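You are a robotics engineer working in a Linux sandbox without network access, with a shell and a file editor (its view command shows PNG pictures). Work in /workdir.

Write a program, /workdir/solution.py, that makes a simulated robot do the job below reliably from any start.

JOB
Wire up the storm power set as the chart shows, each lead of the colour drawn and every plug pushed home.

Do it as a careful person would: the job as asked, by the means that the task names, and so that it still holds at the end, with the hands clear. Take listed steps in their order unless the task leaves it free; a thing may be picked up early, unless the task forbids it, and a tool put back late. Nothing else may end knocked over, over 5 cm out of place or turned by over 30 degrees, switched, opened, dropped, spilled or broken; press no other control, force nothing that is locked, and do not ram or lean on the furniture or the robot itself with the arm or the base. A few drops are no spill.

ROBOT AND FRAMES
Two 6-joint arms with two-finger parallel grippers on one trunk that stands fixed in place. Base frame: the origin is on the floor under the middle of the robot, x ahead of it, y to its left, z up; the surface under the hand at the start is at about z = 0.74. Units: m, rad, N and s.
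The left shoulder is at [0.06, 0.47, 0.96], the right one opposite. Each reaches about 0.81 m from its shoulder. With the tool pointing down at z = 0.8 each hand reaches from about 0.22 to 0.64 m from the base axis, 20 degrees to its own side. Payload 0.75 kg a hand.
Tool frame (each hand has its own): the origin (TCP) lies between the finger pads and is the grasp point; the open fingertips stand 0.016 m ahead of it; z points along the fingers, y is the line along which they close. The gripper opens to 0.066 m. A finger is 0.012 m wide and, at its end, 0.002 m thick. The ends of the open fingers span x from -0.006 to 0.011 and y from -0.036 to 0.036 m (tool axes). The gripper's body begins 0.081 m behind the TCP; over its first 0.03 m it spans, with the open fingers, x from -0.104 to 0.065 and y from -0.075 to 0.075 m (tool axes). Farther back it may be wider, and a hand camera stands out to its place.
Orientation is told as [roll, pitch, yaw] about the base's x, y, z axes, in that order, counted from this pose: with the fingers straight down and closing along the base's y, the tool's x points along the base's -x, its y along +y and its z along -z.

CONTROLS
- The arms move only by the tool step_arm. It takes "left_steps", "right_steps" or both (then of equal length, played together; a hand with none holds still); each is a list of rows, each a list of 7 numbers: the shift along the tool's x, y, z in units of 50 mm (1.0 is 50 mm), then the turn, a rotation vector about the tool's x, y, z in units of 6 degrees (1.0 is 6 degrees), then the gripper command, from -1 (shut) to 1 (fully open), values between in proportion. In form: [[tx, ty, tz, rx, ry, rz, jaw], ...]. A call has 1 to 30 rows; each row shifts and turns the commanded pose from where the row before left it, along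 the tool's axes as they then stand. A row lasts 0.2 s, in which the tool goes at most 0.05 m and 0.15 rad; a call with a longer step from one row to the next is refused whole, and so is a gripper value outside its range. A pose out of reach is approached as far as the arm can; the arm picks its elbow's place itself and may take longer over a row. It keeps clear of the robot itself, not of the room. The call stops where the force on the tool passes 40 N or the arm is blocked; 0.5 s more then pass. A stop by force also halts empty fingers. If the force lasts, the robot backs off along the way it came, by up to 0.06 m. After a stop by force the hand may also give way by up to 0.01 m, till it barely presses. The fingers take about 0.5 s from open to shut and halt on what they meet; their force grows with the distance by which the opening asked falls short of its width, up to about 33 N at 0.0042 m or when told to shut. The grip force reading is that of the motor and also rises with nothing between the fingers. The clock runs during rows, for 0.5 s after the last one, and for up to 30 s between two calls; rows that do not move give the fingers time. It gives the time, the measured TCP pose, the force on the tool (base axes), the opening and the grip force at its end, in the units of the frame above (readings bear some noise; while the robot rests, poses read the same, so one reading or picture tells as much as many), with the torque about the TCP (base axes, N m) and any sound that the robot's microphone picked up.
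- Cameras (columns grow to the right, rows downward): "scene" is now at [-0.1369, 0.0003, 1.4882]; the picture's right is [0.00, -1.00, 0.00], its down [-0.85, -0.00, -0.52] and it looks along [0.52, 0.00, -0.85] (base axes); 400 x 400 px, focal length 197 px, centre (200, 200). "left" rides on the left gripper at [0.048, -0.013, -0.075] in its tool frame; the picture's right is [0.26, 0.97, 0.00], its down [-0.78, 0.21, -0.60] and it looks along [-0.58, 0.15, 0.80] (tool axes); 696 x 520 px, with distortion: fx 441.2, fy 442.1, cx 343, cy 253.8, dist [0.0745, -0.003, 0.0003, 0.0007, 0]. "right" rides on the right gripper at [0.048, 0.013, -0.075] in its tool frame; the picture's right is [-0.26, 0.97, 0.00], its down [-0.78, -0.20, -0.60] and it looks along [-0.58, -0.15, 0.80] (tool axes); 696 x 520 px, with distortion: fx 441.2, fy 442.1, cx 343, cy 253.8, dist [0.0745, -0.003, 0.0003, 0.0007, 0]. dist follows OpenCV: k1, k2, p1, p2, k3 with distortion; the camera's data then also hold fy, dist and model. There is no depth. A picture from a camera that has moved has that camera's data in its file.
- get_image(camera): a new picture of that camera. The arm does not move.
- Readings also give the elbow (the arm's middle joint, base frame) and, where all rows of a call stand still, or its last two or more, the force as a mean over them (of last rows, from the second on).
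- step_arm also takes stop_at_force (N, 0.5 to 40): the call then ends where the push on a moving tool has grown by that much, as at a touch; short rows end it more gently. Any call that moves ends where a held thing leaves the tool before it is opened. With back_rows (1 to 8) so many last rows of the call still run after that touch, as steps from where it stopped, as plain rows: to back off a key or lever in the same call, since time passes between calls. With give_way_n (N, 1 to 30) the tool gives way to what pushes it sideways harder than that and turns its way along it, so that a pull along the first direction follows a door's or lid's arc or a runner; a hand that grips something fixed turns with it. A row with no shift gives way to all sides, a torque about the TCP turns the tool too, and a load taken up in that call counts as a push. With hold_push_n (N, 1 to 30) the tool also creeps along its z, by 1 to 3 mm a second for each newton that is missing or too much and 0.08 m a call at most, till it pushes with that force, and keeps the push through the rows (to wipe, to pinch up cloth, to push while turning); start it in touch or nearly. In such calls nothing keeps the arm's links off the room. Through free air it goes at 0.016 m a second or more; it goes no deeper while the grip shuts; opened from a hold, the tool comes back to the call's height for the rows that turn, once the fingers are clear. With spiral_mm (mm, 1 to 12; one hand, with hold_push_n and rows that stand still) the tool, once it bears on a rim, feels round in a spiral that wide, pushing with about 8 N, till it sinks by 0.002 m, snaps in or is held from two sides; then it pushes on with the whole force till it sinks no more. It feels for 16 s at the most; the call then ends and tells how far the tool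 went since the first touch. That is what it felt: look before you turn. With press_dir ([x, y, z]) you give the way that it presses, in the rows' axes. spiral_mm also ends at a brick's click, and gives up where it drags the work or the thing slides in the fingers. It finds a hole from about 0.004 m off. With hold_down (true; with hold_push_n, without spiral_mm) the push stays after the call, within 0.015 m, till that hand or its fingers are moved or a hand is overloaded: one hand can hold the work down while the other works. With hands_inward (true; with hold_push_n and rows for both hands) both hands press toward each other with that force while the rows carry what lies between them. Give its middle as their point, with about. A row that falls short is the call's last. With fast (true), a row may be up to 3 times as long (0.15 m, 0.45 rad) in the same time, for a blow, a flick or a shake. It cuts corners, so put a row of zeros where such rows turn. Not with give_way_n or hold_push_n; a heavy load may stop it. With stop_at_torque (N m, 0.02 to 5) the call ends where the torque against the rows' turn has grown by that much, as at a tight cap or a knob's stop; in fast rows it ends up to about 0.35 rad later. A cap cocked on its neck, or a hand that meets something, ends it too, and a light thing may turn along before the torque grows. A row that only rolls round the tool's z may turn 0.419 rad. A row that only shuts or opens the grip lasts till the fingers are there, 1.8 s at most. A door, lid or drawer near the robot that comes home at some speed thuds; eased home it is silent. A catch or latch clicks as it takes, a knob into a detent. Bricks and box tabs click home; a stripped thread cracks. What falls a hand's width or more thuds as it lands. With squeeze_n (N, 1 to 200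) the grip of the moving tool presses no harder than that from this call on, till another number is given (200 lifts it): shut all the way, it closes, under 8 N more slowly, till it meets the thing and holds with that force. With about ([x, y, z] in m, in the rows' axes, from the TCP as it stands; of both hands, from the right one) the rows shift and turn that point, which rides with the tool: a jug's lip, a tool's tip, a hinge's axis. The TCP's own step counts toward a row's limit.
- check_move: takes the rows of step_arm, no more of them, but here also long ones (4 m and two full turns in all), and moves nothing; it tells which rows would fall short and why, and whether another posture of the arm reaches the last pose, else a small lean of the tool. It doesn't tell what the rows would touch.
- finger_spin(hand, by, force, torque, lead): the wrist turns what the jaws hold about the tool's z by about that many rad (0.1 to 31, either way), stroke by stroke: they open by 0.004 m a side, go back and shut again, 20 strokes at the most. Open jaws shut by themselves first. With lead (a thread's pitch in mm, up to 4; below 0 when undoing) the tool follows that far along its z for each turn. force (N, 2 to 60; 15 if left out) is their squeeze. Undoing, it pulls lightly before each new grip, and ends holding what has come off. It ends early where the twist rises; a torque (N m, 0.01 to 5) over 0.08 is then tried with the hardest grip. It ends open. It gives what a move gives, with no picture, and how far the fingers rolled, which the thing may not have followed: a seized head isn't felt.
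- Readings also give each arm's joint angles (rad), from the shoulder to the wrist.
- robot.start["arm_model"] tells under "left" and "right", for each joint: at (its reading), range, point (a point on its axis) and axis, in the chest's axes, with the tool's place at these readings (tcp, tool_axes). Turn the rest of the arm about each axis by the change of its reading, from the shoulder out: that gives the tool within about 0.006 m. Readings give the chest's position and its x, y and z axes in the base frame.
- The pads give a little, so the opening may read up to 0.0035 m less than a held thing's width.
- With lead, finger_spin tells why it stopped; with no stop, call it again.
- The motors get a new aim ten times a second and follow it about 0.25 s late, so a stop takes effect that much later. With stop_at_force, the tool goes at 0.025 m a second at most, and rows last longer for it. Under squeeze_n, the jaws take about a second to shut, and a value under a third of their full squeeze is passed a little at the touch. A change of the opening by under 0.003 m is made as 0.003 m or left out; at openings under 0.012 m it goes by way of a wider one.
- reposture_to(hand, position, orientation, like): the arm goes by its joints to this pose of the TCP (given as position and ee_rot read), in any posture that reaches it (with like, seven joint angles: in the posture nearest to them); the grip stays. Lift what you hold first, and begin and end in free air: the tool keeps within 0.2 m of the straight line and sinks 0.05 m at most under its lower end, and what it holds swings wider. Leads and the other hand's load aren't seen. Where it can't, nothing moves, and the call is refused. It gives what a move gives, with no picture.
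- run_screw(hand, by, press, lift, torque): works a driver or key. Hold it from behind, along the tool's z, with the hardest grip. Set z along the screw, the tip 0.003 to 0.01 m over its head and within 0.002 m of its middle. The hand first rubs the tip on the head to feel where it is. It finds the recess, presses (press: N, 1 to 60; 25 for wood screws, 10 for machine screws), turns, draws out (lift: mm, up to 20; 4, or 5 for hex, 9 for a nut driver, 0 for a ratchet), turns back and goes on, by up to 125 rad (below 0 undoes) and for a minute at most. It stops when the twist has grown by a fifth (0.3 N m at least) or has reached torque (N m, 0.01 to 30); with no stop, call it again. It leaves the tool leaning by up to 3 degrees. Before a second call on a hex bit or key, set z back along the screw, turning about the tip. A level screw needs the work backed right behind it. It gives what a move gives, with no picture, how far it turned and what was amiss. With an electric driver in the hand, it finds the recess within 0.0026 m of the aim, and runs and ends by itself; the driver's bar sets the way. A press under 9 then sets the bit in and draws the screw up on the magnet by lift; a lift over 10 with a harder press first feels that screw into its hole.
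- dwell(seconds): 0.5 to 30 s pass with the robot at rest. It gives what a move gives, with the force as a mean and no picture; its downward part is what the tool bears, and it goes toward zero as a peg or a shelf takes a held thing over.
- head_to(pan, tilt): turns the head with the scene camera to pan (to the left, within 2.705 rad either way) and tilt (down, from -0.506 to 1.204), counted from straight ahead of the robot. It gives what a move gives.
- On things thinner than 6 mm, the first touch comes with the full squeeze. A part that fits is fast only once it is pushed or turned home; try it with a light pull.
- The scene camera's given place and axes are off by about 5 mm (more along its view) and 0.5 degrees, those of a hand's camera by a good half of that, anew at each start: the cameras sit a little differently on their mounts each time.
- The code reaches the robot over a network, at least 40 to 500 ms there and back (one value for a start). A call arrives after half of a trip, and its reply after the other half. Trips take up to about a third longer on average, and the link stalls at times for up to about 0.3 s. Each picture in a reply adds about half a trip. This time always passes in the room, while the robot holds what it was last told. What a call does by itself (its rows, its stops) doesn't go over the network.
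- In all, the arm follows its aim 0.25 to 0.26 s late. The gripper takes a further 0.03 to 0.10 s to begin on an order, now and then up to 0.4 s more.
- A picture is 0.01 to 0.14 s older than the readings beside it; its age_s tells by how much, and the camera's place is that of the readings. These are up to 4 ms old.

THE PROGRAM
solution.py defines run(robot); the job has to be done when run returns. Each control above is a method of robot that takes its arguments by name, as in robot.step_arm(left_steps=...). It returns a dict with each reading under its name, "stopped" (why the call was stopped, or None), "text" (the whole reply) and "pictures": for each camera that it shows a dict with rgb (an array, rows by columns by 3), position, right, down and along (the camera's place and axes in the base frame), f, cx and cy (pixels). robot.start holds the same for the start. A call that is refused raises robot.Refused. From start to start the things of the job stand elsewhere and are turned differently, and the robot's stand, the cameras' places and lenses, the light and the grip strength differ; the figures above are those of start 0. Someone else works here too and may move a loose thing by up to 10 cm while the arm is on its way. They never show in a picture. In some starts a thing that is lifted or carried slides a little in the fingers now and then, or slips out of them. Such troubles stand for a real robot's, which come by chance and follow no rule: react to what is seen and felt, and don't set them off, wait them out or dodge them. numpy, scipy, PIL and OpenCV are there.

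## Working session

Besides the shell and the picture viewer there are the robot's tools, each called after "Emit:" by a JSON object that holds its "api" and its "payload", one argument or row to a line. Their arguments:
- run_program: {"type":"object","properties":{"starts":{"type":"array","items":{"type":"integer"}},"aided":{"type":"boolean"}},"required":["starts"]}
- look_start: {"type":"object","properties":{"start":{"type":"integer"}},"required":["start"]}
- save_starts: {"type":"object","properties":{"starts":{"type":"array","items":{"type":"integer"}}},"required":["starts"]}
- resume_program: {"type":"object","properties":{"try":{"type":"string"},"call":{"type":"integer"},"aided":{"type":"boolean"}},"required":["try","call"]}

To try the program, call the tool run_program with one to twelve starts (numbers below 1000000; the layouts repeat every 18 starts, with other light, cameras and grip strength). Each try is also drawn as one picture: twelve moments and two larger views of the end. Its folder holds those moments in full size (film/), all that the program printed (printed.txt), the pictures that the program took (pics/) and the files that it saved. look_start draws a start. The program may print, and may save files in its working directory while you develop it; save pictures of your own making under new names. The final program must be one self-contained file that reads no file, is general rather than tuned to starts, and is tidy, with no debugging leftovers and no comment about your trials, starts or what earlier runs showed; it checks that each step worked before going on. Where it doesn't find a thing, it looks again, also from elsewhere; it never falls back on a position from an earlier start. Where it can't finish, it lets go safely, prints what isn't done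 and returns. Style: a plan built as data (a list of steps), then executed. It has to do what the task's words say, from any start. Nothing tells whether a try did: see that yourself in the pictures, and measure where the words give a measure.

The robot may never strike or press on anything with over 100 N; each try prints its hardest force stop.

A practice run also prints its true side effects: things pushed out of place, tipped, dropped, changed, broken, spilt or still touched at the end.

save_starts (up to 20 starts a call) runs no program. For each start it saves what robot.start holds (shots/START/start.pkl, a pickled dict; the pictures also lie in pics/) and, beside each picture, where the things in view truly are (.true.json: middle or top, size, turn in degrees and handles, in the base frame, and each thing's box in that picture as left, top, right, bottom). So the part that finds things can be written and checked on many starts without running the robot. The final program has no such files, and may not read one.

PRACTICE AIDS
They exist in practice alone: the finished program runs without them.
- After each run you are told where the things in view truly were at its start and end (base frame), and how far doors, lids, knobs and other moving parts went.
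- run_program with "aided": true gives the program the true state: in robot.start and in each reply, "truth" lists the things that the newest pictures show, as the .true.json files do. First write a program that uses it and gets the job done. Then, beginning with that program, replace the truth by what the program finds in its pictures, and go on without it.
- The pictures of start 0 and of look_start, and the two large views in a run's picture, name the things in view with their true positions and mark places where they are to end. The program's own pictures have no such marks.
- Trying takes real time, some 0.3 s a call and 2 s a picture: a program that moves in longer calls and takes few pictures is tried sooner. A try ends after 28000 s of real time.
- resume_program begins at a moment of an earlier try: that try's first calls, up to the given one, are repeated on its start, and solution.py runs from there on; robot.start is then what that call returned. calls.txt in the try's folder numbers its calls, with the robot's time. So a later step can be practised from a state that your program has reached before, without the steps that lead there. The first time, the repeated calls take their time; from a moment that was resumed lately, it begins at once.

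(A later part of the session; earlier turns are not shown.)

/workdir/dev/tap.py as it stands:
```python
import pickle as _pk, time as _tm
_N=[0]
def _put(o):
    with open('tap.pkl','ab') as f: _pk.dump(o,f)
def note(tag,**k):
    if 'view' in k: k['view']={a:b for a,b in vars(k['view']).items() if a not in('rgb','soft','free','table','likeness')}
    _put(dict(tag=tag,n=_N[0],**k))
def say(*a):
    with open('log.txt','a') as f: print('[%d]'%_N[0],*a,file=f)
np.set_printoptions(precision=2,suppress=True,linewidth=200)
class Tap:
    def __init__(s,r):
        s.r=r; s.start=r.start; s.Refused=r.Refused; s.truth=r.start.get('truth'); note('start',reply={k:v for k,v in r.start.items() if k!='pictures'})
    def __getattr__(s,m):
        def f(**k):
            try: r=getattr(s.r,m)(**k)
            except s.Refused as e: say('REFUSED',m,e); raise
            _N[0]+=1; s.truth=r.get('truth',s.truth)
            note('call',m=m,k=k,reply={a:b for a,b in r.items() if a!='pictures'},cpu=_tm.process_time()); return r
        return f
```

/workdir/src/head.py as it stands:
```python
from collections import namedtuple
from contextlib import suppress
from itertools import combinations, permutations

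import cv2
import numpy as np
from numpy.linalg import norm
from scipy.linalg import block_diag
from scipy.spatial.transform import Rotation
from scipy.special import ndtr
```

```bash
cd /workdir; wc -l src/*; cat src/h_fetch.py
```

```text
  137 src/a_geom.py
   55 src/b_set.py
  238 src/c_view.py
  212 src/d_plug.py
  104 src/e_hand.py
  221 src/f_cell.py
  109 src/g_grasp.py
  261 src/h_fetch.py
   11 src/head.py
  180 src/i_insert.py
   22 src/z_plan.py
 1550 total
# ---------------------------------------------------------------- finding, picking up and laying down

class Finder(Planner):
    """Keeps track of the loose plugs, and of the places where taking one has failed."""

    def __init__(self, robot):
        super().__init__(robot)
        self.loose, self.traces = [], {lead: [] for lead in LEADS}
        self.failures, self.at_work = [], np.zeros(3)

    def open_ends(self, lead):
        return [name for name in lead.ends if name not in self.plugged]

    def socket_for(self, lead, kind, wish):
        """The lead's open socket that takes this kind of plug; the wished one if that does."""
        names = [name for name in self.open_ends(lead) if SOCKETS[name].kind == kind]
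        return names[0] if names and wish not in names else wish

    def owner(self, plug):
        """The lead of the plug's colour whose device, or a known place of which, is nearest."""
        def distance(lead):
            return norm(np.array([self.cal.socket(lead.ends[1])[:3, 3]] + self.traces[lead]) - middle(plug), axis=1).min()

        return min((lead for lead in LEADS if lead.colour == plug.colour),
                   key=lambda lead: (not self.open_ends(lead), distance(lead)))

    def failures_at(self, plug):
        return sum(norm(point - middle(plug)) < 0.02 for point in self.failures)

    def merit(self, plug):
        return plug.score - 0.07 * self.failures_at(plug)

    def plugs_of(self, lead):
        own = [plug for plug in self.loose if plug.colour == lead.colour and self.owner(plug) == lead]
        return sorted(own, key=self.merit, reverse=True)[:len(self.open_ends(lead))]

    def remember(self, plugs):
        """Add the plugs to the known ones, keeping the better of two sightings of the same."""
        for plug in plugs:
            same = [p for p in self.loose if p.colour == plug.colour and norm(middle(p) - middle(plug)) < 0.02]
            if all(p.score < plug.score for p in same):
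                self.forget(plug.colour, middle(plug), 0.02)
                self.loose.append(plug)
            if plug.score > 0.75:
                self.traces[self.owner(plug)].append(middle(plug))

    def forget(self, colour, centre, reach):
        self.loose = [p for p in self.loose if p.colour != colour or norm(middle(p) - centre) > reach]

    def overview(self, hand, y, colours, turn=0.0):
        """Look down on the table near y along the row, and note the plugs of these colours."""
        for x, height in ((-0.27, 0.19), (-0.22, 0.19), (-0.17, 0.17), (-0.2, 0.13)):
            goal = self.cal.row() @ tool_pose([x, y, height - SOCKET_HEIGHT], -0.05, turn)
            if self.joints(hand, goal) is not None and self.clearance(goal, hand.FULL) > 0.02:
                hand.opening = hand.FULL
                self.travel(self.use(hand.name), goal)
                view = self.look(hand)
                self.sight_sockets(view, set(SOCKETS) - self.plugged, 0.015)
                for colour in colours:
                    found = find_plugs(view, colour, self.table_grid())
                    note("found", colour=colour, plugs=[tuple(p) for p in found])  #D
                    self.remember(found)
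                return

    def survey(self, name):
        hand = self.hands[name]
        for y in (-0.06, 0.11, 0.28, 0.45):
            self.overview(hand, y * hand.side, KINDS_OF)

    def search(self, lead):
        """Look for a loose plug of the lead, from near its last known place outward."""
        last = self.in_row((self.traces[lead] or [self.cal.socket(lead.ends[1])[:3, 3]])[-1])[1]
        for turn in (0, 0.7, -0.7):
            for away in (0, 0.15, -0.15, 0.3, -0.3):
                y = np.clip(last + away, -0.5, 0.5)
                self.overview(self.hands["left" if y + self.cal.row()[1, 3] > 0 else "right"], y, [lead.colour], turn)
                say("search", lead.ends, turn, away, ["%.2f" % self.merit(p) for p in self.plugs_of(lead)])  #D
                if any(self.merit(plug) > (0.62 if turn == 0 else 0.5) for plug in self.plugs_of(lead)):
                    return
        if not self.plugs_of(lead):
            raise Trouble(f"no loose {lead.colour} plug in sight")

    def cover(self, lead, plug):
        """How far the plug lies inside the bow that the lead makes once it is plugged in."""
        x, y, _ = self.in_row(middle(plug))
        a, b = (SOCKETS[name].y for name in lead.ends)
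        return np.clip(1.2 - np.hypot(x / (0.29 - 0.45 * abs(a - b)), (2 * y - a - b) / (abs(a - b) + 0.06)), 0, 0.4)

    def lead_order(self):
        """The order in which the finished leads come to lie least on the plugs of the others."""
        plugs = {lead: self.plugs_of(lead) for lead in LEADS}
        covers = {(a, b): sum(self.cover(a, plug) for plug in plugs[b]) for a, b in permutations(LEADS, 2)}
        return min(permutations(LEADS), key=lambda order: sum(covers[pair] for pair in combinations(order, 2)))


class Fetcher(Finder):
    """Gets a loose plug into a hand, or back onto the table."""

    def choose(self, lead):
        """The lead's plug to go on with, and its socket. Unless that is much harder, the plug nearer the
        devices goes first and to the outer socket, so that the lead doesn't cross itself."""
        if not any(self.merit(plug) > 0.6 for plug in self.plugs_of(lead)):
            self.search(lead)
        plugs, names = self.plugs_of(lead), self.open_ends(lead)[::-1]
        plugs = [plug for plug in plugs if plug.score > plugs[0].score - 0.2]
        plugs.sort(key=lambda plug: (plug.kind != "usb", -self.in_row(middle(plug))[0]))
        holds = {name: self.holds(name) for name in names}

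        def rated(order):
            pairs = [(plug, self.socket_for(lead, plug.kind, name)) for plug, name in zip(plugs, order)]
            return [(min(self.direct_grasp(plug.T, SOCKETS[name].kind, holds[name], 4)[0], 4), plug, name)
                    for plug, name in pairs]

        straight, crossed = rated(names), rated(names[::-1])
        pairs = crossed if sum(o[0] for o in crossed) + 1.5 < sum(o[0] for o in straight) else straight
        say("choose", [("%.2f %.1f" % (p.score, c), p.kind, (self.in_row(middle(p))[:2] * 1e3).round(), n) for c, p, n in pairs])  #D
        return min(pairs, key=lambda option: self.failures_at(option[1]))[1:]

    def places_for(self, lead, plug, name=None):
        """Free places for laying the plug down, with their costs, the best first. If a socket is named,
        places from which the plug can be taken for that one, even if its lead swings it aside."""
        others = np.reshape([middle(p) for p in self.loose if norm(middle(p) - middle(plug)) > 0.012], (-1, 3))
        ties = [self.cal.socket(end)[:3, 3] for end in lead.ends if end in self.plugged]
        options = []
        for place in grid([-0.11, -0.15, -0.19], np.arange(-0.44, 0.45, 0.04), [HALF_HEIGHT - SOCKET_HEIGHT]).reshape(-1, 3):
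            point = carry(self.cal.row(), place)
            if all(norm(point - tie) < LEAD_SPAN for tie in ties):
                cost = 60 * max(0.06 - norm(others - point, axis=1).min(initial=1), 0) + 4 * norm(point - middle(plug))
                options += [(cost + 0.5 * abs(turn), lying_at(point, heading(plug.T) + turn))
                            for turn in (0, 0.5, -0.5, 1, -1, 1.7, -1.7, 2.5, -2.5)]
        options.sort(key=lambda option: option[0])
        if name is None:
            return options[:200]
        holds = self.holds(name)
        grasps = {hand: Grasp(hand, tilt, 0, 0) for cost, hand, tilt in holds[::-1] if cost < holds[0][0] + 1.5}.values()
        swings = [np.eye(4)] + [pose([0.025, 0, 0], turned(yaw=yaw)) for yaw in (0.6, -0.6)]
        rated, best = [], np.inf
        for cost, T in options:
            for weight, swing in zip((2, 0.4, 0.4), swings):
                if cost < best + 1.2:
                    cost += weight * min([self.grasp_cost(grasp, T @ swing, plug.kind) for grasp in grasps] + [3])
            if cost < best + 1.2:
                best = min(best, cost)
                rated.append((cost, T))
        return sorted(((cost - best, T) for cost, T in rated), key=lambda option: option[0])[:40]

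    def grasp_for(self, lead, plug, name):
        """A grasp that serves to plug the plug in, or, if that is too awkward, to lay it down better."""
        holds = self.holds(name)
        if not holds:
            raise Trouble(f"no hand reaches {name}")
        cost, grasp = self.direct_grasp(plug.T, plug.kind, holds)
        detour = holds[0][0] + RELAY_COST[plug.kind]
        if cost > detour:
            more, relay = self.relay_grasp(plug.T, plug.kind, self.places_for(lead, plug, name))
            say("direct %.2f relay %.2f" % (cost, detour + more))  #D
            grasp = relay if detour + more < cost else grasp
        if grasp is None:
            raise Trouble(f"the {plug.colour} plug lies out of reach")
        return grasp

    def close_in(self, lead, plug, name, felt):
        """Bring a hand over the plug and measure it from there. Gives the grasp, the plug and its socket."""
        grasp = None
        for _ in range(5):
            plug = plug._replace(kind=SOCKETS[name].kind)
            self.at_work = middle(plug)
            grasp = grasp or self.grasp_for(lead, plug, name)
            hand = self.use(grasp.hand.name)
            hand.opening = hand.FULL
            self.travel(hand, lying_flat(plug.T) @ grip_pose(*grasp[1:]) @ HOVER)
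            found = find_plugs(self.look(hand), plug.colour, self.table_grid(middle(plug), 0.1), [plug])
            note("found", colour=plug.colour, plugs=[tuple(p) for p in found], wanted=tuple(plug))  #D
            self.forget(plug.colour, middle(plug), 0.03)
            self.remember(found)
            found = [p for p in found if self.owner(p) == lead]
            if not found:
                raise Trouble(f"the {plug.colour} plug isn't where it was")
            seen = min(found, key=lambda p: norm(middle(p) - middle(plug)) - 0.1 * p.score)
            moved, turn = norm(middle(seen) - middle(plug)), abs(wrap(heading(seen.T) - heading(plug.T)))
            socket = name if felt and moved < 0.03 else self.socket_for(lead, seen.kind, name)
            say("near", hand.name, np.round(grasp[1:], 2), seen.kind, "%.2f moved %.0f turn %.2f" % (seen.score, moved * 1e3, turn), self.in_row(middle(seen)) * 1e3, np.degrees(heading(seen.T)).round())  #D
            if socket == name and moved < 0.015 and turn < 0.25 and self.grasp_cost(grasp, seen.T, plug.kind) < np.inf:
                return grasp, seen._replace(kind=plug.kind), name
            grasp, plug, name = None, seen, socket
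        raise Trouble(f"the {plug.colour} plug doesn't keep its place")

    def on_table(self, T):
        """The pose of a plug that lies flat at the place of T."""
        return shifted(lying_flat(T), [0, 0, self.cal.table() + HALF_HEIGHT - carry(T, BODY_MIDDLE)[2]])

    def lower(self, hand, goal):
        """Come down on a pose along the fingers; the first stages teach the joints' lag."""
        for back, learn in ((0.03, 1.0), (0.012, 0.7), (0, 0)):
            self.shift(hand, goal @ pose([0, 0, -back]), learn)

    def pick(self, grasp, plug):
        """Grip the lying plug and lift it. Its width in the fingers tells its kind. Where that has failed
        before, the fingers come down closer to it and farther along it, to miss a lead in the way."""
        hand, width = grasp.hand, 2 * KINDS[plug.kind].half_width
        along, room = ((0, 0.016), (0, 0.009), (0.006, 0.009), (-0.006, 0.009))[self.failures_at(plug) % 4]
        lying, hand.opening = self.on_table(plug.T) @ pose([along, 0, 0]), width + room
        goal = lying @ grip_pose(*grasp[1:], hand.opening)
        self.lower(hand, goal)
        if abs(grasp.lean) > 0.15:
            hand.grip(width + 0.005)
            goal = lying @ grip_pose(*grasp[1:])
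            self.shift(hand, goal, 0)
        say("down", gap(self.tool(hand), goal) * 1e3, hand.force)  #D
        hand.grip(0)
        kinds = [kind for kind in KINDS_OF[plug.colour] if -0.0027 < hand.width - 2 * KINDS[kind].half_width < 0.0003]
        say("width %.1f" % (hand.width * 1e3), kinds)  #D
        self.forget(plug.colour, middle(plug), 0.015)
        if not kinds:
            self.look(hand)  #D
            if hand.holds_plug():
                self.remember([plug])
            raise Trouble(f"the fingers didn't close on the {plug.colour} plug alone")
        hand.grasp = grasp._replace(turn=np.pi * round(grasp.turn / np.pi))
        hand.held = plug._replace(kind=kinds[0], T=inverse(pose([along, 0, 0]) @ grip_pose(grasp.tilt, 0, hand.grasp.turn)))
        self.shift(hand, goal @ HOVER)
        self.check_grip(hand)

    @staticmethod
    def check_grip(hand):
        if not hand.holds_plug():
            raise Trouble(f"the {hand.held.colour} plug slipped out of the fingers")

    def lay_down(self, hand, lead, name=None, tip=0.0):
        """Lay the held plug on the table: if a socket is named, so that it can be taken for that one.
        With tip, the hand leans so far that the plug rolls onto its next face."""
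        plug, T = hand.held._replace(T=self.tool(hand) @ hand.held.T, score=0.8), None
        for wish, leans in ((name, [tip] if tip else (0, 0.2, -0.2)), (None, (0, 0.2, -0.2, 0.4, -0.4))):
            if T is None:
                _, T, grasp = self.best_place(hand.grasp, plug.kind, self.places_for(lead, plug, wish), leans=leans)
        if T is None:
            raise Trouble(f"no place to lay the {lead.colour} plug down")
        say("lay down", self.in_row(carry(T, BODY_MIDDLE)) * 1e3, np.degrees(heading(T)).round(), grasp[1:])  #D
        goal, plug = T @ grip_pose(*grasp[1:]), plug._replace(T=T)
        self.travel(hand, goal @ HOVER)
        self.check_grip(hand)
        self.lower(hand, shifted(goal, [0, 0, 0.001]))
        self.let_go(hand)
        self.traces[lead].append(middle(plug))
        self.remember([plug])
        return plug

    def let_go(self, hand):
        """Open a little and draw the fingers back."""
        hand.grasp = hand.held = None
        hand.grip(max(hand.opening, hand.width + 0.013, 0.025))
        self.withdraw(hand)

    def withdraw(self, hand):
        """Move the tool back along its fingers or else upward, as far as the arm allows."""
        now = self.tool(hand)
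        for goal in (now @ HOVER, shifted(now, [0, 0, 0.07]), shifted(now, [0.02, 0, 0.05]), now @ pose([0, 0, -0.04])):
            if self.joints(hand, goal) is not None:
                return self.shift(hand, goal)
```

```bash
cd /workdir; cat src/i_insert.py src/z_plan.py; cat dev/build.sh
```

```text
# ---------------------------------------------------------------- plugging in

HELD = [0.003, 0.003, 0.003, 0.02, 0.08, 0.02]


def tip_of(plug):
    return carry(plug.T, [KINDS[plug.kind].pin_length, 0, 0])


def fit_near(view, plug, starts, spread):
    """The best fit of a plug that is off the table, from several starting shifts."""
    steps, windows = (any_steps, (2, 1.5, 1, 0.7, 0.4)) if plug.colour == "white" else (colour_steps, (3, 2, 1.2, 0.7, 0.4))
    fits = [fit_plug(view, plug._replace(T=plug.T @ nudge(start)), spread, windows, steps) for start in starts]
    return max(fits, key=lambda fit: fit.score)


class Wirer(Fetcher):
    """Puts held plugs into their sockets."""

    def see_held(self, hand):
        """Measure how the plug sits in the fingers. Gives the picture, with the plug and fingers masked."""
        view = self.look(hand)
        view.free[:] = 1
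        guess = hand.held._replace(T=view.tool @ hand.held.T)
        fit = fit_near(view, guess, grid([-0.002, 0.002], [0], [-0.002, 0, 0.002], [0], [0], [0]).reshape(-1, 6), HELD)
        if fit.score < 0.65:
            starts = grid([-0.007, 0, 0.007], [0], [-0.004, 0, 0.004], [0], [-0.2, 0, 0.2], [0]).reshape(-1, 6)
            fit = max(fit, fit_near(view, guess, starts, HELD), key=lambda fit: fit.score)
        d = inverse(guess.T) @ fit.T  #D
        say("  held %.2f" % fit.score, (carry(d, [KINDS[fit.kind].pin_length, 0, 0]) - [KINDS[fit.kind].pin_length, 0, 0]) * 1e3, np.degrees(rotvec(d[:3, :3])), "w %.1f" % (hand.width * 1e3))  #D
        note("held", held=tuple(fit._replace(T=inverse(view.tool) @ fit.T)), guess=tuple(hand.held))  #D
        if fit.score > 0.45:
            fit = fit._replace(T=inverse(view.tool) @ fit.T)
            along = fit.T[:3, 0] * [1, 0, 1] / norm(fit.T[[0, 2], 0])
            across = np.array([0, np.sign(fit.T[1, 1]), 0])
            R = np.column_stack([along, across, cross(along, across)])
            hand.held = fit._replace(T=pose(tip_of(fit) - KINDS[fit.kind].pin_length * along, R))
        for finger in fingers(FINGER, hand.width):
            view.hide(carry(view.tool, finger + [0, hand.held.T[1, 3], 0]), 3)
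        for part in PARTS[hand.held[:2]]:
            view.hide(carry(view.tool @ hand.held.T, part), 4)
        return view

    def see_socket(self, view, name, guess):
        """The socket's pose, with its place as this picture shows it, where it does."""
        fit = fit_socket(view, SOCKETS[name], guess, [0.003] * 3 + [0.01] * 2)
        if fit: say("  socket %.2f" % fit[2], gap(fit[0], guess)[:3] * 1e3, np.sqrt(np.diag(fit[1])[:3]) * 1e3)  #D
        return pose(fit[0][:3, 3], guess[:3, :3]) if fit and fit[2] > 0.8 else guess

    def tool_at(self, hand, socket, depth):
        """Tool pose at which the held plug's tip is that deep in the socket."""
        return socket @ pose([depth - KINDS[hand.held.kind].pin_length, 0, 0]) @ inverse(hand.held.T)

    def tip_in(self, hand, socket):
        return carry(inverse(socket) @ self.tool(hand), tip_of(hand.held))

    def line_up(self, hand, name, roll, aside):
        """Bring the tip before the hole in steps that all go forward, since a joint that turns back
        stops less exactly. Gives the socket's pose, set aside by that much and rolled as the plug is."""
        socket, offset = self.cal.socket(name), pose([0, *aside], turned(roll))
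        for depth, learn, look in ((-0.042, 1.0, False), (-0.029, 0.8, True), (-0.016, 0.6, True), (-0.006, 0.4, False)):
            self.shift(hand, self.tool_at(hand, socket @ offset, depth), learn)
            self.check_grip(hand)
            if look:
                socket = self.see_socket(self.see_held(hand), name, socket)
            say("  at", depth * 1e3, self.tip_in(hand, socket) * 1e3, hand.force)  #D
        note("lined", name=name, socket=socket, held=tuple(hand.held), roll=roll)  #D
        return socket @ offset

    def push_home(self, hand, socket):
        """Push the plug along the hole, ever harder, until it snaps in. Gives up if the tip hasn't entered."""
        length = KINDS[hand.held.kind].pin_length
        q = self.cal.joints(hand.name, self.tool_at(hand, socket, length - 0.003))
        for force in (8, 15, 21, 26, 31):
            if hand.snapped or force > 8 and self.tip_in(hand, socket)[0] < 0.0025:
                break
            hand.press(q, force * socket[:3, 0], self.tool(hand)[:3, :3] @ tip_of(hand.held))
            say("  push", force, self.tip_in(hand, socket) * 1e3, np.degrees(rotvec((inverse(socket) @ self.tool(hand) @ hand.held.T)[:3, :3])), hand.force, hand.snapped)  #D
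        if not hand.snapped: self.look(hand); note("pushed", socket=socket, held=tuple(hand.held), snapped=hand.snapped)  #D

    def leave(self, hand, name, socket):
        """Take the push off a plug that is home, and let go of it."""
        self.plugged.add(name)
        home = self.tool_at(hand, socket, KINDS[hand.held.kind].pin_length)
        hand.grasp = hand.held = None
        hand.ease(self.cal.joints(hand.name, home))
        self.let_go(hand)
        say("  seated", name, self.seated(self.look(hand), name)); note("after", name=name)  #D

    def insert(self, hand, name, roll):
        """Come down before the socket, clear of the leads beside it, and plug in; on a miss aim a little aside."""
        self.travel(hand, shifted(self.tool_at(hand, self.cal.socket(name) @ pose(R=turned(roll)), -0.055), [0, 0, 0.04]))
        for aside in ((0, 0), (0, 0), (0, -0.0015), (0, 0.0015), (0.0015, 0), (-0.0015, 0)):
            socket, hand.snapped = self.line_up(hand, name, roll, aside), False
            self.shift(hand, self.tool_at(hand, socket, KINDS[hand.held.kind].pin_length / 2), 0)
            say("  enter", self.tip_in(hand, socket) * 1e3, hand.force, hand.snapped)  #D
            self.push_home(hand, socket)
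            if hand.snapped:
                return self.leave(hand, name, socket)
            say("  MISSED", name)  #D
            self.shift(hand, self.tool_at(hand, socket, -0.055), 0)
        raise Trouble(f"the plug doesn't go into {name}")

    def seated(self, view, name):
        view.free[:] = 1
        for finger in fingers(FINGER, view.width):
            view.hide(carry(view.tool, finger), 3)
        plug = Plug(SOCKETS[name].colour, SOCKETS[name].kind, self.cal.socket(name), 0)
        fit = fit_near(view, plug, [[0, 0, 0, 0, 0, yaw] for yaw in (0, 0.25, -0.25)], [0.003, 0.002, 0.002, 0.3, 0.05, 0.05])
        return "%.2f" % fit.score, (inverse(plug.T) @ fit.T)[:3, 3] * 1e3, np.degrees(rotvec((inverse(plug.T) @ fit.T)[:3, :3])).round()

    def plug_in(self, lead):
        """Put one more plug of the lead into its socket, if need be by way of a better place on the table."""
        plug, name = self.choose(lead)
        for relays in range(4):
            say("=====", name)  #D
            grasp, plug, name = self.close_in(lead, plug, name, felt=relays > 0)
            hand = grasp.hand
            self.pick(grasp, plug)
            name = self.socket_for(lead, hand.held.kind, name)
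            on_side = hand.held.kind != SOCKETS[name].kind
            if hand.grasp.turn == 0 and grasp.tilt > 0.1 and not on_side:
                self.see_held(hand)
                cost, roll = self.best_roll(hand, hand.held.T, name)
                say("  for", name, "cost %.2f roll %.2f" % (cost, roll))  #D
                if cost < 2.5:
                    return self.insert(hand, name, roll)
            plug = self.lay_down(hand, lead, name, tip=on_side * 0.75 * (-1) ** relays)
        raise Trouble(f"no grasp of the {lead.colour} plug serves for {name}")

    def set_aside(self, hand, lead):
        """Lay a plug that is still in the hand on the table, backing away from the sockets first."""
        if hand.held is not None:
            self.traces[lead].append(carry(self.tool(hand), middle(hand.held)))
            if hand.holds_plug():
                depth = self.in_row(carry(self.tool(hand), tip_of(hand.held)))[0]
                if depth > -0.03:
                    self.shift(hand, shifted(self.tool(hand), -(depth + 0.04) * self.cal.row()[:3, 0]), 0)
                self.lay_down(hand, lead)

    def recover(self, lead):
        """After a mishap: get both hands empty and into free air."""
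        for hand in self.hands.values():
            for _ in range(2):
                with suppress(Trouble):
                    self.set_aside(hand, lead)
            with suppress(Trouble):
                if hand.opening < hand.FULL and self.tool(hand)[2, 3] < self.cal.table() + 0.07 or hand.opening == 0:
                    self.let_go(hand)
            with suppress(Trouble):
                if hand.adrift:
                    self.park(hand)

    def connect(self, lead):
        """Plug in the open ends of the lead, trying anew after each mishap."""
        for _ in range(10):
            try:
                while self.open_ends(lead):
                    self.plug_in(lead)
                return
            except Trouble as trouble:
                say("TROUBLE", trouble)  #D
                reason = trouble
                self.failures.append(self.at_work)
                self.recover(lead)
        raise reason

    def inspect(self, name):
        hand = self.use(name)
        hand.opening = hand.FULL
        for y in (0.385, 0.215, 0.06):
            goal = self.viewpoint(hand, y * hand.side, 0.19, 0.9)
            if goal is not None:
                self.travel(hand, goal)
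                view = self.look(hand)
                note("inspect")  #D
                for name in SOCKETS:  #D
                    if abs(SOCKETS[name].y - y * hand.side) < 0.05: say("inspect", name, self.seated(view, name))  #D


# ---------------------------------------------------------------- the plan

SETTING_UP = [("find_devices",), ("calibrate", "left"), ("survey", "left"), ("calibrate", "right"), ("survey", "right")]
FINISHING = [("inspect", "right"), ("inspect", "left"), ("use", "right")]


def execute(wirer, plan):
    for action, *arguments in plan:
        say("#####", action, arguments, max(h.reply["clock"] for h in wirer.hands.values()))  #D
        try:
            getattr(wirer, action)(*arguments)
        except Trouble as trouble:
            say("FAILED", trouble)  #D
            print(f"{action}: {trouble}")


def run(robot):
    robot = Tap(robot)  #D
    wirer = Wirer(robot)
    execute(wirer, SETTING_UP)
    execute(wirer, [("connect", lead) for lead in wirer.lead_order()] + FINISHING)
    print("missing:", set(SOCKETS) - wirer.plugged)
#!/bin/bash
# build.sh [experiment file]: development build; build.sh final: tidy build
cd /workdir
if [ "$1" = final ]; then cat src/head.py src/[a-z]_*.py | grep -v '#D$' > solution.py
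elif [ -n "$1" ]; then cat src/head.py dev/tap.py src/[a-y]_*.py $1 > solution.py
else cat src/head.py dev/tap.py src/[a-z]_*.py > solution.py; fi
python3 -m py_compile solution.py && wc -l solution.py
```

```bash
cd /workdir; cat src/e_hand.py src/f_cell.py
```

```text
# ---------------------------------------------------------------- moving an arm

class Trouble(Exception):
    """A step didn't work as meant."""


class Hand:
    """One arm, moved along paths of joint angles. Friction and sag leave each joint short of its
    aim by an amount that depends on the way it last went; that is learnt and added in advance."""

    FULL = 0.066
    STIFFNESS = np.array([170, 300, 400, 82, 200, 13])

    def __init__(self, robot, name):
        self.robot, self.name, self.side = robot, name, 1 if name == "left" else -1
        self.chain = Chain(robot.start, name)
        self.lag = 1e-3 * np.array([[-3.5, -38, -14, -5.5, -4, -6], [3.7, -2, 3, 5, 6, 6]])
        self.rising = np.ones(6, int)
        self.opening, self.adrift, self.snapped, self.pops = self.FULL, True, False, 0
        self.grasp = self.held = None
        self.take(robot.start)
        self.aim = self.q.copy()

    def take(self, reply):
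        self.reply = reply
        read = pose(reply[self.name + "_position"], turned(*reply[self.name + "_ee_rot"]) @ DOWN)
        self.q = self.chain.refine(read, np.array(reply[self.name + "_joint angles"])[JOINTS], 1, 1e-3)
        self.width = reply[self.name + "_grip_width"]
        heard = str(reply.get("heard"))
        self.snapped = self.snapped or "snap" in heard
        self.pops += "pop" in heard
        if reply.get("heard") and heard != "snap": say("HEARD", heard)  #D
        self.force = np.array(reply.get(self.name + "_mean force", reply[self.name + "_contact_force"]))

    def anchor(self, q):
        """Go to q by an absolute command, so that the aim is known exactly again."""
        T = self.chain.forward(q)
        angles = Rotation.from_matrix(T[:3, :3] @ DOWN).as_euler("xyz")
        try:
            self.take(self.robot.reposture_to(hand=self.name, position=T[:3, 3].tolist(),
                                              orientation=angles.tolist(), like=np.insert(q, 2, 0).tolist()))
        except self.robot.Refused:
            return
        self.adrift = bool(self.reply["stopped"]) or np.abs(self.q - q).max() > 0.1
        self.aim = self.q.copy() if self.adrift else q.copy()

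    def play(self, aims, pace=1.0, rest=1, **options):
        """Send the aims as rows, then rest for some rows. Raises Trouble where the arm is stopped."""
        rows, now, jaw = [], self.chain.forward(self.aim), 2 * self.opening / self.FULL - 1
        for aim in aims:
            arc = [self.chain.forward(q) for q in np.linspace(self.aim, aim, 5)]
            span = 4 * np.max([[norm(d[:3]) / 0.044, norm(d[3:]) / 0.13] for d in map(gap, arc[1:], arc)])
            count = int(max(span, np.abs(aim - self.aim).max() / 0.14) / pace) + 1
            for q in np.linspace(self.aim, aim, count + 1)[1:]:
                then = self.chain.forward(q)
                step, now = inverse(now) @ then, then
                rows.append([*(step[:3, 3] / 0.05).tolist(), *np.degrees(rotvec(step[:3, :3]) / 6).tolist(), jaw])
            self.aim = np.array(aim)
        rows += [[0, 0, 0, 0, 0, 0, jaw]] * rest
        for first in range(0, len(rows), 30):
            self.take(self.robot.step_arm(**{self.name + "_steps": rows[first:first + 30]}, **options))
            short = any("out of reach" in key for key in self.reply)
            if self.reply["stopped"] or short:
                self.aim, self.adrift = self.q.copy(), True
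                raise Trouble(f"the {self.name} arm stopped: {self.reply['stopped'] or 'out of reach'}")

    def aims(self, path):
        """The aims that make the joints follow the path."""
        aims, last = [], self.q
        for q in path:
            rising = np.where(abs(q - last) > 0.0008, q > last, self.rising).astype(int)
            if np.any(rising != self.rising):
                aims.append(last + self.lag[rising, range(6)])
            self.rising, last = rising, q
            aims.append(q + self.lag[rising, range(6)])
        return aims

    def follow(self, path, pace=1.0, learn=1.0):
        """Move through the joint angles of the path, and learn that share of the miss at its end."""
        before = path[-2] if len(path) > 1 else self.q
        self.play(self.aims(path), pace)
        note("follow", hand=self.name, path=path, q=self.q, aim=self.aim, before=before, lag=self.lag.copy())  #D
        went = (self.q - before) * (2 * self.rising - 1) > 0.002
        news = learn * np.where(went, path[-1] - self.q, 0).clip(-0.02, 0.02)
        self.lag += 0.4 * news
        self.lag[self.rising, range(6)] += 0.6 * news

    def press(self, q, force, lever):
        """Aim past q by what makes the soft joints exert the force at that lever from the TCP."""
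        torques = self.chain.forward(q, True)[1].T @ np.r_[force, cross(lever, force)]
        self.play([q + self.lag[self.rising, range(6)] + torques / self.STIFFNESS], pace=0.2, rest=2)

    def ease(self, q):
        """Aim so that the arm, standing near q, neither pushes nor pulls."""
        self.play([q + self.lag.mean(0)], pace=0.3)

    def grip(self, opening):
        self.opening = min(opening, self.FULL)
        self.play([], rest=2)

    def holds_plug(self):
        return self.opening == 0 and self.width > 0.009


# ---------------------------------------------------------------- the work place

def skin(box):
    """Points over the surface of a box."""
    spans = [np.linspace(a, b, int((b - a) / 0.014) + 2) for a, b in np.reshape(box, (3, 2))]
    points = grid(*spans).reshape(-1, 3)
    return points[np.any((points == box[0::2]) | (points == box[1::2]), axis=1)]


HAND_SKIN = np.vstack([skin(np.array(box)) for box in HAND_BOXES])
FINGER_SKIN = np.linspace(FINGER[:4], FINGER[4:], 7).reshape(-1, 3)
PLUG_SKIN = skin(np.array([-0.038, 0.016, -0.007, 0.007, -0.007, 0.007]))


def plug_box(name):
    """Box round the plug in a socket, as in DEVICES."""
    return [-0.04, 0, SOCKETS[name].y - 0.008, SOCKETS[name].y + 0.008, HALF_HEIGHT]


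def fingers(points, width):
    return [(points + [0, width / 2, 0]) * [1, side, 1] for side in (-1, 1)]


class Cell:
    """The two arms before the row of devices: looking, keeping clear and getting about."""

    def __init__(self, robot):
        self.robot = robot
        self.hands = {name: Hand(robot, name) for name in ("left", "right")}
        self.cal, self.greys, self.plugged = None, {}, set()

    def tool(self, hand):
        return self.cal.tool(hand.name, hand.q)

    def in_row(self, point):
        return carry(inverse(self.cal.row()), point)

    def joints(self, hand, T):
        """Joint readings for the tool pose T, if it lies well within the arm's range and off the robot's stand."""
        q = self.cal.joints(hand.name, T)
        if q is None or hand.chain.margin(q) < 0.08 or q[4] < 0.12 or not 0.3 < q[2] < 2.5:
            return None
        read = hand.chain.forward(q)
        height = read[2, 3] - TABLE_Z
        stand = 0.244 + 0.081 * read[0, 2] + 0.017 * abs(read[0, 1]) - 0.14 * height - max(height - 0.08, 0)
        return q if read[0, 3] > stand else None

    def clearance(self, T, width, but=None, held=None):
        """Least distance of the gripper from the devices and the plugs in them (but for one), and of
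        its body from the table. The fingers and a held plug, whose place is better known, are allowed more."""
        boxes = np.vstack([DEVICES] + [plug_box(name) for name in self.plugged - {but}])
        load = [] if held is None else [carry(held.T, PLUG_SKIN)]
        points = carry(inverse(self.cal.row()) @ T, np.vstack([HAND_SKIN] + fingers(FINGER_SKIN, width) + load))
        x, y, z = points.T[:, :, None]
        out = [np.maximum(boxes[:, 0] - x, x - boxes[:, 1]), np.maximum(boxes[:, 2] - y, y - boxes[:, 3]), z - boxes[:, 4]]
        apart = (norm(np.maximum(out, 0), axis=0) + np.minimum(np.max(out, 0), 0)).min(1)
        body = len(HAND_SKIN)
        return min(apart[:body].min(), apart[body:].min() + 0.005, z[:body].min() + SOCKET_HEIGHT)

    def line(self, hand, goal, q=None):
        """Joint path along which the tool goes straight to the goal."""
        q = hand.q if q is None else q
        start, path = self.cal.tool(hand.name, q), []
        way = gap(goal, start)
        for part in np.linspace(0, 1, int(max(norm(way[:3]) / 0.025, norm(way[3:]) / 0.1)) + 2)[1:]:
            q = self.joints(hand, blend(start, goal, part))
            path += [] if q is None else [q]
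        if q is None:
            raise Trouble(f"out of the {hand.name} arm's reach")
        return path

    def travel(self, hand, goal):
        """Take the tool to a pose in free air, by a way that keeps clear of the devices and over the leads."""
        end = self.joints(hand, goal)
        if end is None:
            raise Trouble(f"out of the {hand.name} arm's reach")
        start, width = self.tool(hand), max(hand.width, hand.opening)
        room = min(0.032, *(self.clearance(T, width, held=hand.held) for T in (start, goal))) - 0.002
        floor = min(start[2, 3], goal[2, 3], self.cal.table() + 0.09) - 0.006
        back, best = -self.cal.row()[:3, 0], None
        for away, up in ((0, 0), (0.03, 0.02), (0.06, 0.03), (0, 0.07), (0.1, 0.05), (0.06, 0.12), (0.14, 0.12)):
            for ends in ([start], [goal], [start, goal]) if up else ([],):
                stops = [self.joints(hand, shifted(T, away * back + [0, 0, up])) for T in ends]
                path = [q for q in stops if q is not None] + [end]
                poses = [self.cal.tool(hand.name, q) for a, b in zip([hand.q] + path, path)
                         for q in np.linspace(a, b, int(np.abs(b - a).max() / 0.12) + 4)]
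                spare = min(min(self.clearance(T, width, held=hand.held) - room, T[2, 3] - floor) for T in poses)
                if spare >= 0:
                    return hand.follow(path)
                if best is None or spare > best[0]:
                    best = spare, path
        if best[0] + max(room, 0.004) < 0:
            raise Trouble(f"no clear way for the {hand.name} arm")
        hand.follow(best[1])

    @staticmethod
    def rest_pose(hand):
        return tool_pose([0.27, 0.53 * hand.side, 0.99], yaw=0.2 * hand.side)

    def park(self, hand):
        if norm(self.tool(hand)[:3, 3] - self.rest_pose(hand)[:3, 3]) > 0.04:
            self.travel(hand, self.rest_pose(hand))
        if hand.adrift:
            hand.anchor(hand.chain.solve(self.rest_pose(hand)))

    def shift(self, hand, goal, learn=1.0):
        """Take the tool straight to a pose nearby, gently."""
        hand.follow(self.line(hand, goal), 0.6, learn)

    def use(self, name):
        """The named hand, with the other one out of its way."""
        self.park(self.hands["right" if name == "left" else "left"])
        return self.hands[name]

    def look(self, hand):
        """A picture from the hand's camera, placed by the calibration, with the fingers masked."""
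        view = View(self.robot.get_image(camera=hand.name)["pictures"][hand.name])
        view.hand, view.q, view.width = hand.name, hand.q, hand.width
        view.mount = inverse(hand.chain.forward(hand.q)) @ view.read
        self.place(view)
        for finger in fingers(FINGER, hand.width):
            view.hide(carry(view.tool, finger), 3)
        self.mark_table(view)
        note("look", view=view, x=self.cal.x.copy(), row=self.cal.first_row)  #D
        return view

    def place(self, view):
        view.tool = self.cal.tool(view.hand, view.q)
        view.T = self.cal.camera(view.hand, view.q, view.mount)

    def table_grid(self, centre=None, reach=0.0, step=0.001):
        """Places before the devices at a lying plug's height: all of them, or those round a centre."""
        (x0, x1), (y0, y1) = TABLE_SPAN
        if centre is not None:
            x, y, _ = self.in_row(centre)
            x0, x1, y0, y1 = x - reach, x + reach, y - reach, y + reach
        places = grid(np.arange(x0, x1, step), np.arange(y0, y1, step), [HALF_HEIGHT - SOCKET_HEIGHT])
        return carry(self.cal.row(), places[:, :, 0])

    def mark_table(self, view):
        """Note which pixels the devices leave free, and the table's colour among them."""
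        view.table = np.ones_like(view.free)
        for x0, x1, y0, y1, top in DEVICES:
            corners = grid([x0, x1], [y0, y1], [-SOCKET_HEIGHT, top]).reshape(-1, 3)
            view.table *= 1 - view.hull(carry(self.cal.row(), corners))
        for name in self.plugged:
            view.table *= 1 - view.hull(carry(self.cal.socket(name), PLUG_SKIN))
        pixels = view.project(self.table_grid(step=0.004)[25:-15])
        values = sample(view.rgb, pixels)[sample(view.free * view.table, pixels) > 0.99]
        if len(values) > 200:
            self.greys[view.hand] = np.percentile(values, 55, axis=0).clip(20).astype(np.float32)
        view.grey = self.greys.get(view.hand, np.full(3, 140, np.float32))

    def sight_sockets(self, view, names, reach):
        """Measure those of the named sockets that the view shows, and calibrate on them."""
        found = {}
        for name in names:
            guess = self.cal.socket(name)
            if norm(guess[:3, 3] - view.T[:3, 3]) > 0.36 or not view.sees(guess[:3, 3]):
                continue
            guess, score = spot_socket(view, SOCKETS[name], guess, reach)
            if score > 0.7 and view.sees(carry(guess, grid([0], [-0.01, 0.01], [-0.01, 0.01]))).all():
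                fit = fit_socket(view, SOCKETS[name], guess, [0.02] * 3 + [0.1] * 2)
                if fit and fit[2] > 0.9:
                    found[name] = fit[:2]
        if found:
            self.cal.add(view, found)
            self.place(view)
        note("sockets", found=found, x=self.cal.x.copy())  #D
        return found

    def facing(self, hand, point, distance, dip, yaw=0.0, roll=0.0):
        """Tool pose from which the camera sees the point between the fingers, looking down by dip."""
        ray = np.array([-0.64, 0, 0.77])
        R = tool_pose([0, 0, 0], np.pi / 2 - dip - np.arcsin(0.64), yaw + heading(self.cal.row()), roll)[:3, :3]
        return pose(point - R @ (distance * ray + [0.048, 0, -0.075]), R)

    def find_devices(self):
        """Park both arms and find the row in the scene picture."""
        for hand in self.hands.values():
            rest = hand.chain.solve(self.rest_pose(hand))
            hand.anchor(rest)
            if hand.adrift:
                hand.follow([rest])
        for pan, tilt in ((0, 0.95), (0, 0.75), (0.3, 0.9), (-0.3, 0.9)):
            self.robot.head_to(pan=pan, tilt=tilt)
            row = find_row(View(self.robot.get_image(camera="scene")["pictures"]["scene"]))
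            if row is not None:
                self.cal = Calibration({name: hand.chain for name, hand in self.hands.items()}, row)
                return
        raise Trouble("the charge controller is not in sight")

    def viewpoint(self, hand, y, distance, dip, yaw=0.0, roll=0.0, room=0.025):
        """A reachable pose like the one wished for, to look at the place y on the socket line."""
        point = carry(self.cal.row(), [0, y, 0])
        ahead = point - hand.chain.points[1]
        wish, easy = np.array([distance, dip, yaw, roll]), [distance + 0.04, 0.5, np.arctan2(ahead[1], ahead[0]), 0]
        for part in (0, 0.35, 0.7, 1):
            goal = self.facing(hand, point, *(wish + part * (easy - wish)))
            if self.joints(hand, goal) is not None and self.clearance(goal, hand.FULL) > room:
                return goal
        return None

    def calibrate(self, name):
        """Look at the sockets from several sides, beginning with those that have no twin."""
        hand, known = self.use(name), False
        for y, distance, dip, yaw, roll in ((0.02, 0.26, 0.6, -0.3, 0), (0.215, 0.22, 0.55, 0.3, 0),
                                            (0.385, 0.19, 0.7, 0, 0.25), (0.06, 0.2, 0.65, -0.8, 0),
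                                            (0.02, 0.19, 0.5, -0.1, -0.3)):
            side = hand.side
            goal = self.viewpoint(hand, y * side, distance, dip, yaw * side, roll * side, 0.025 if known else 0.06)
            if goal is not None:
                self.travel(hand, goal)
                view = self.look(hand)
                known = known or bool(self.sight_sockets(view, ["lamp", "LAMP", "FAN", "fan"], 0.06))
                if known:
                    self.sight_sockets(view, SOCKETS, 0.025)
        if not known:
            raise Trouble(f"the {name} camera doesn't find the sockets")
```

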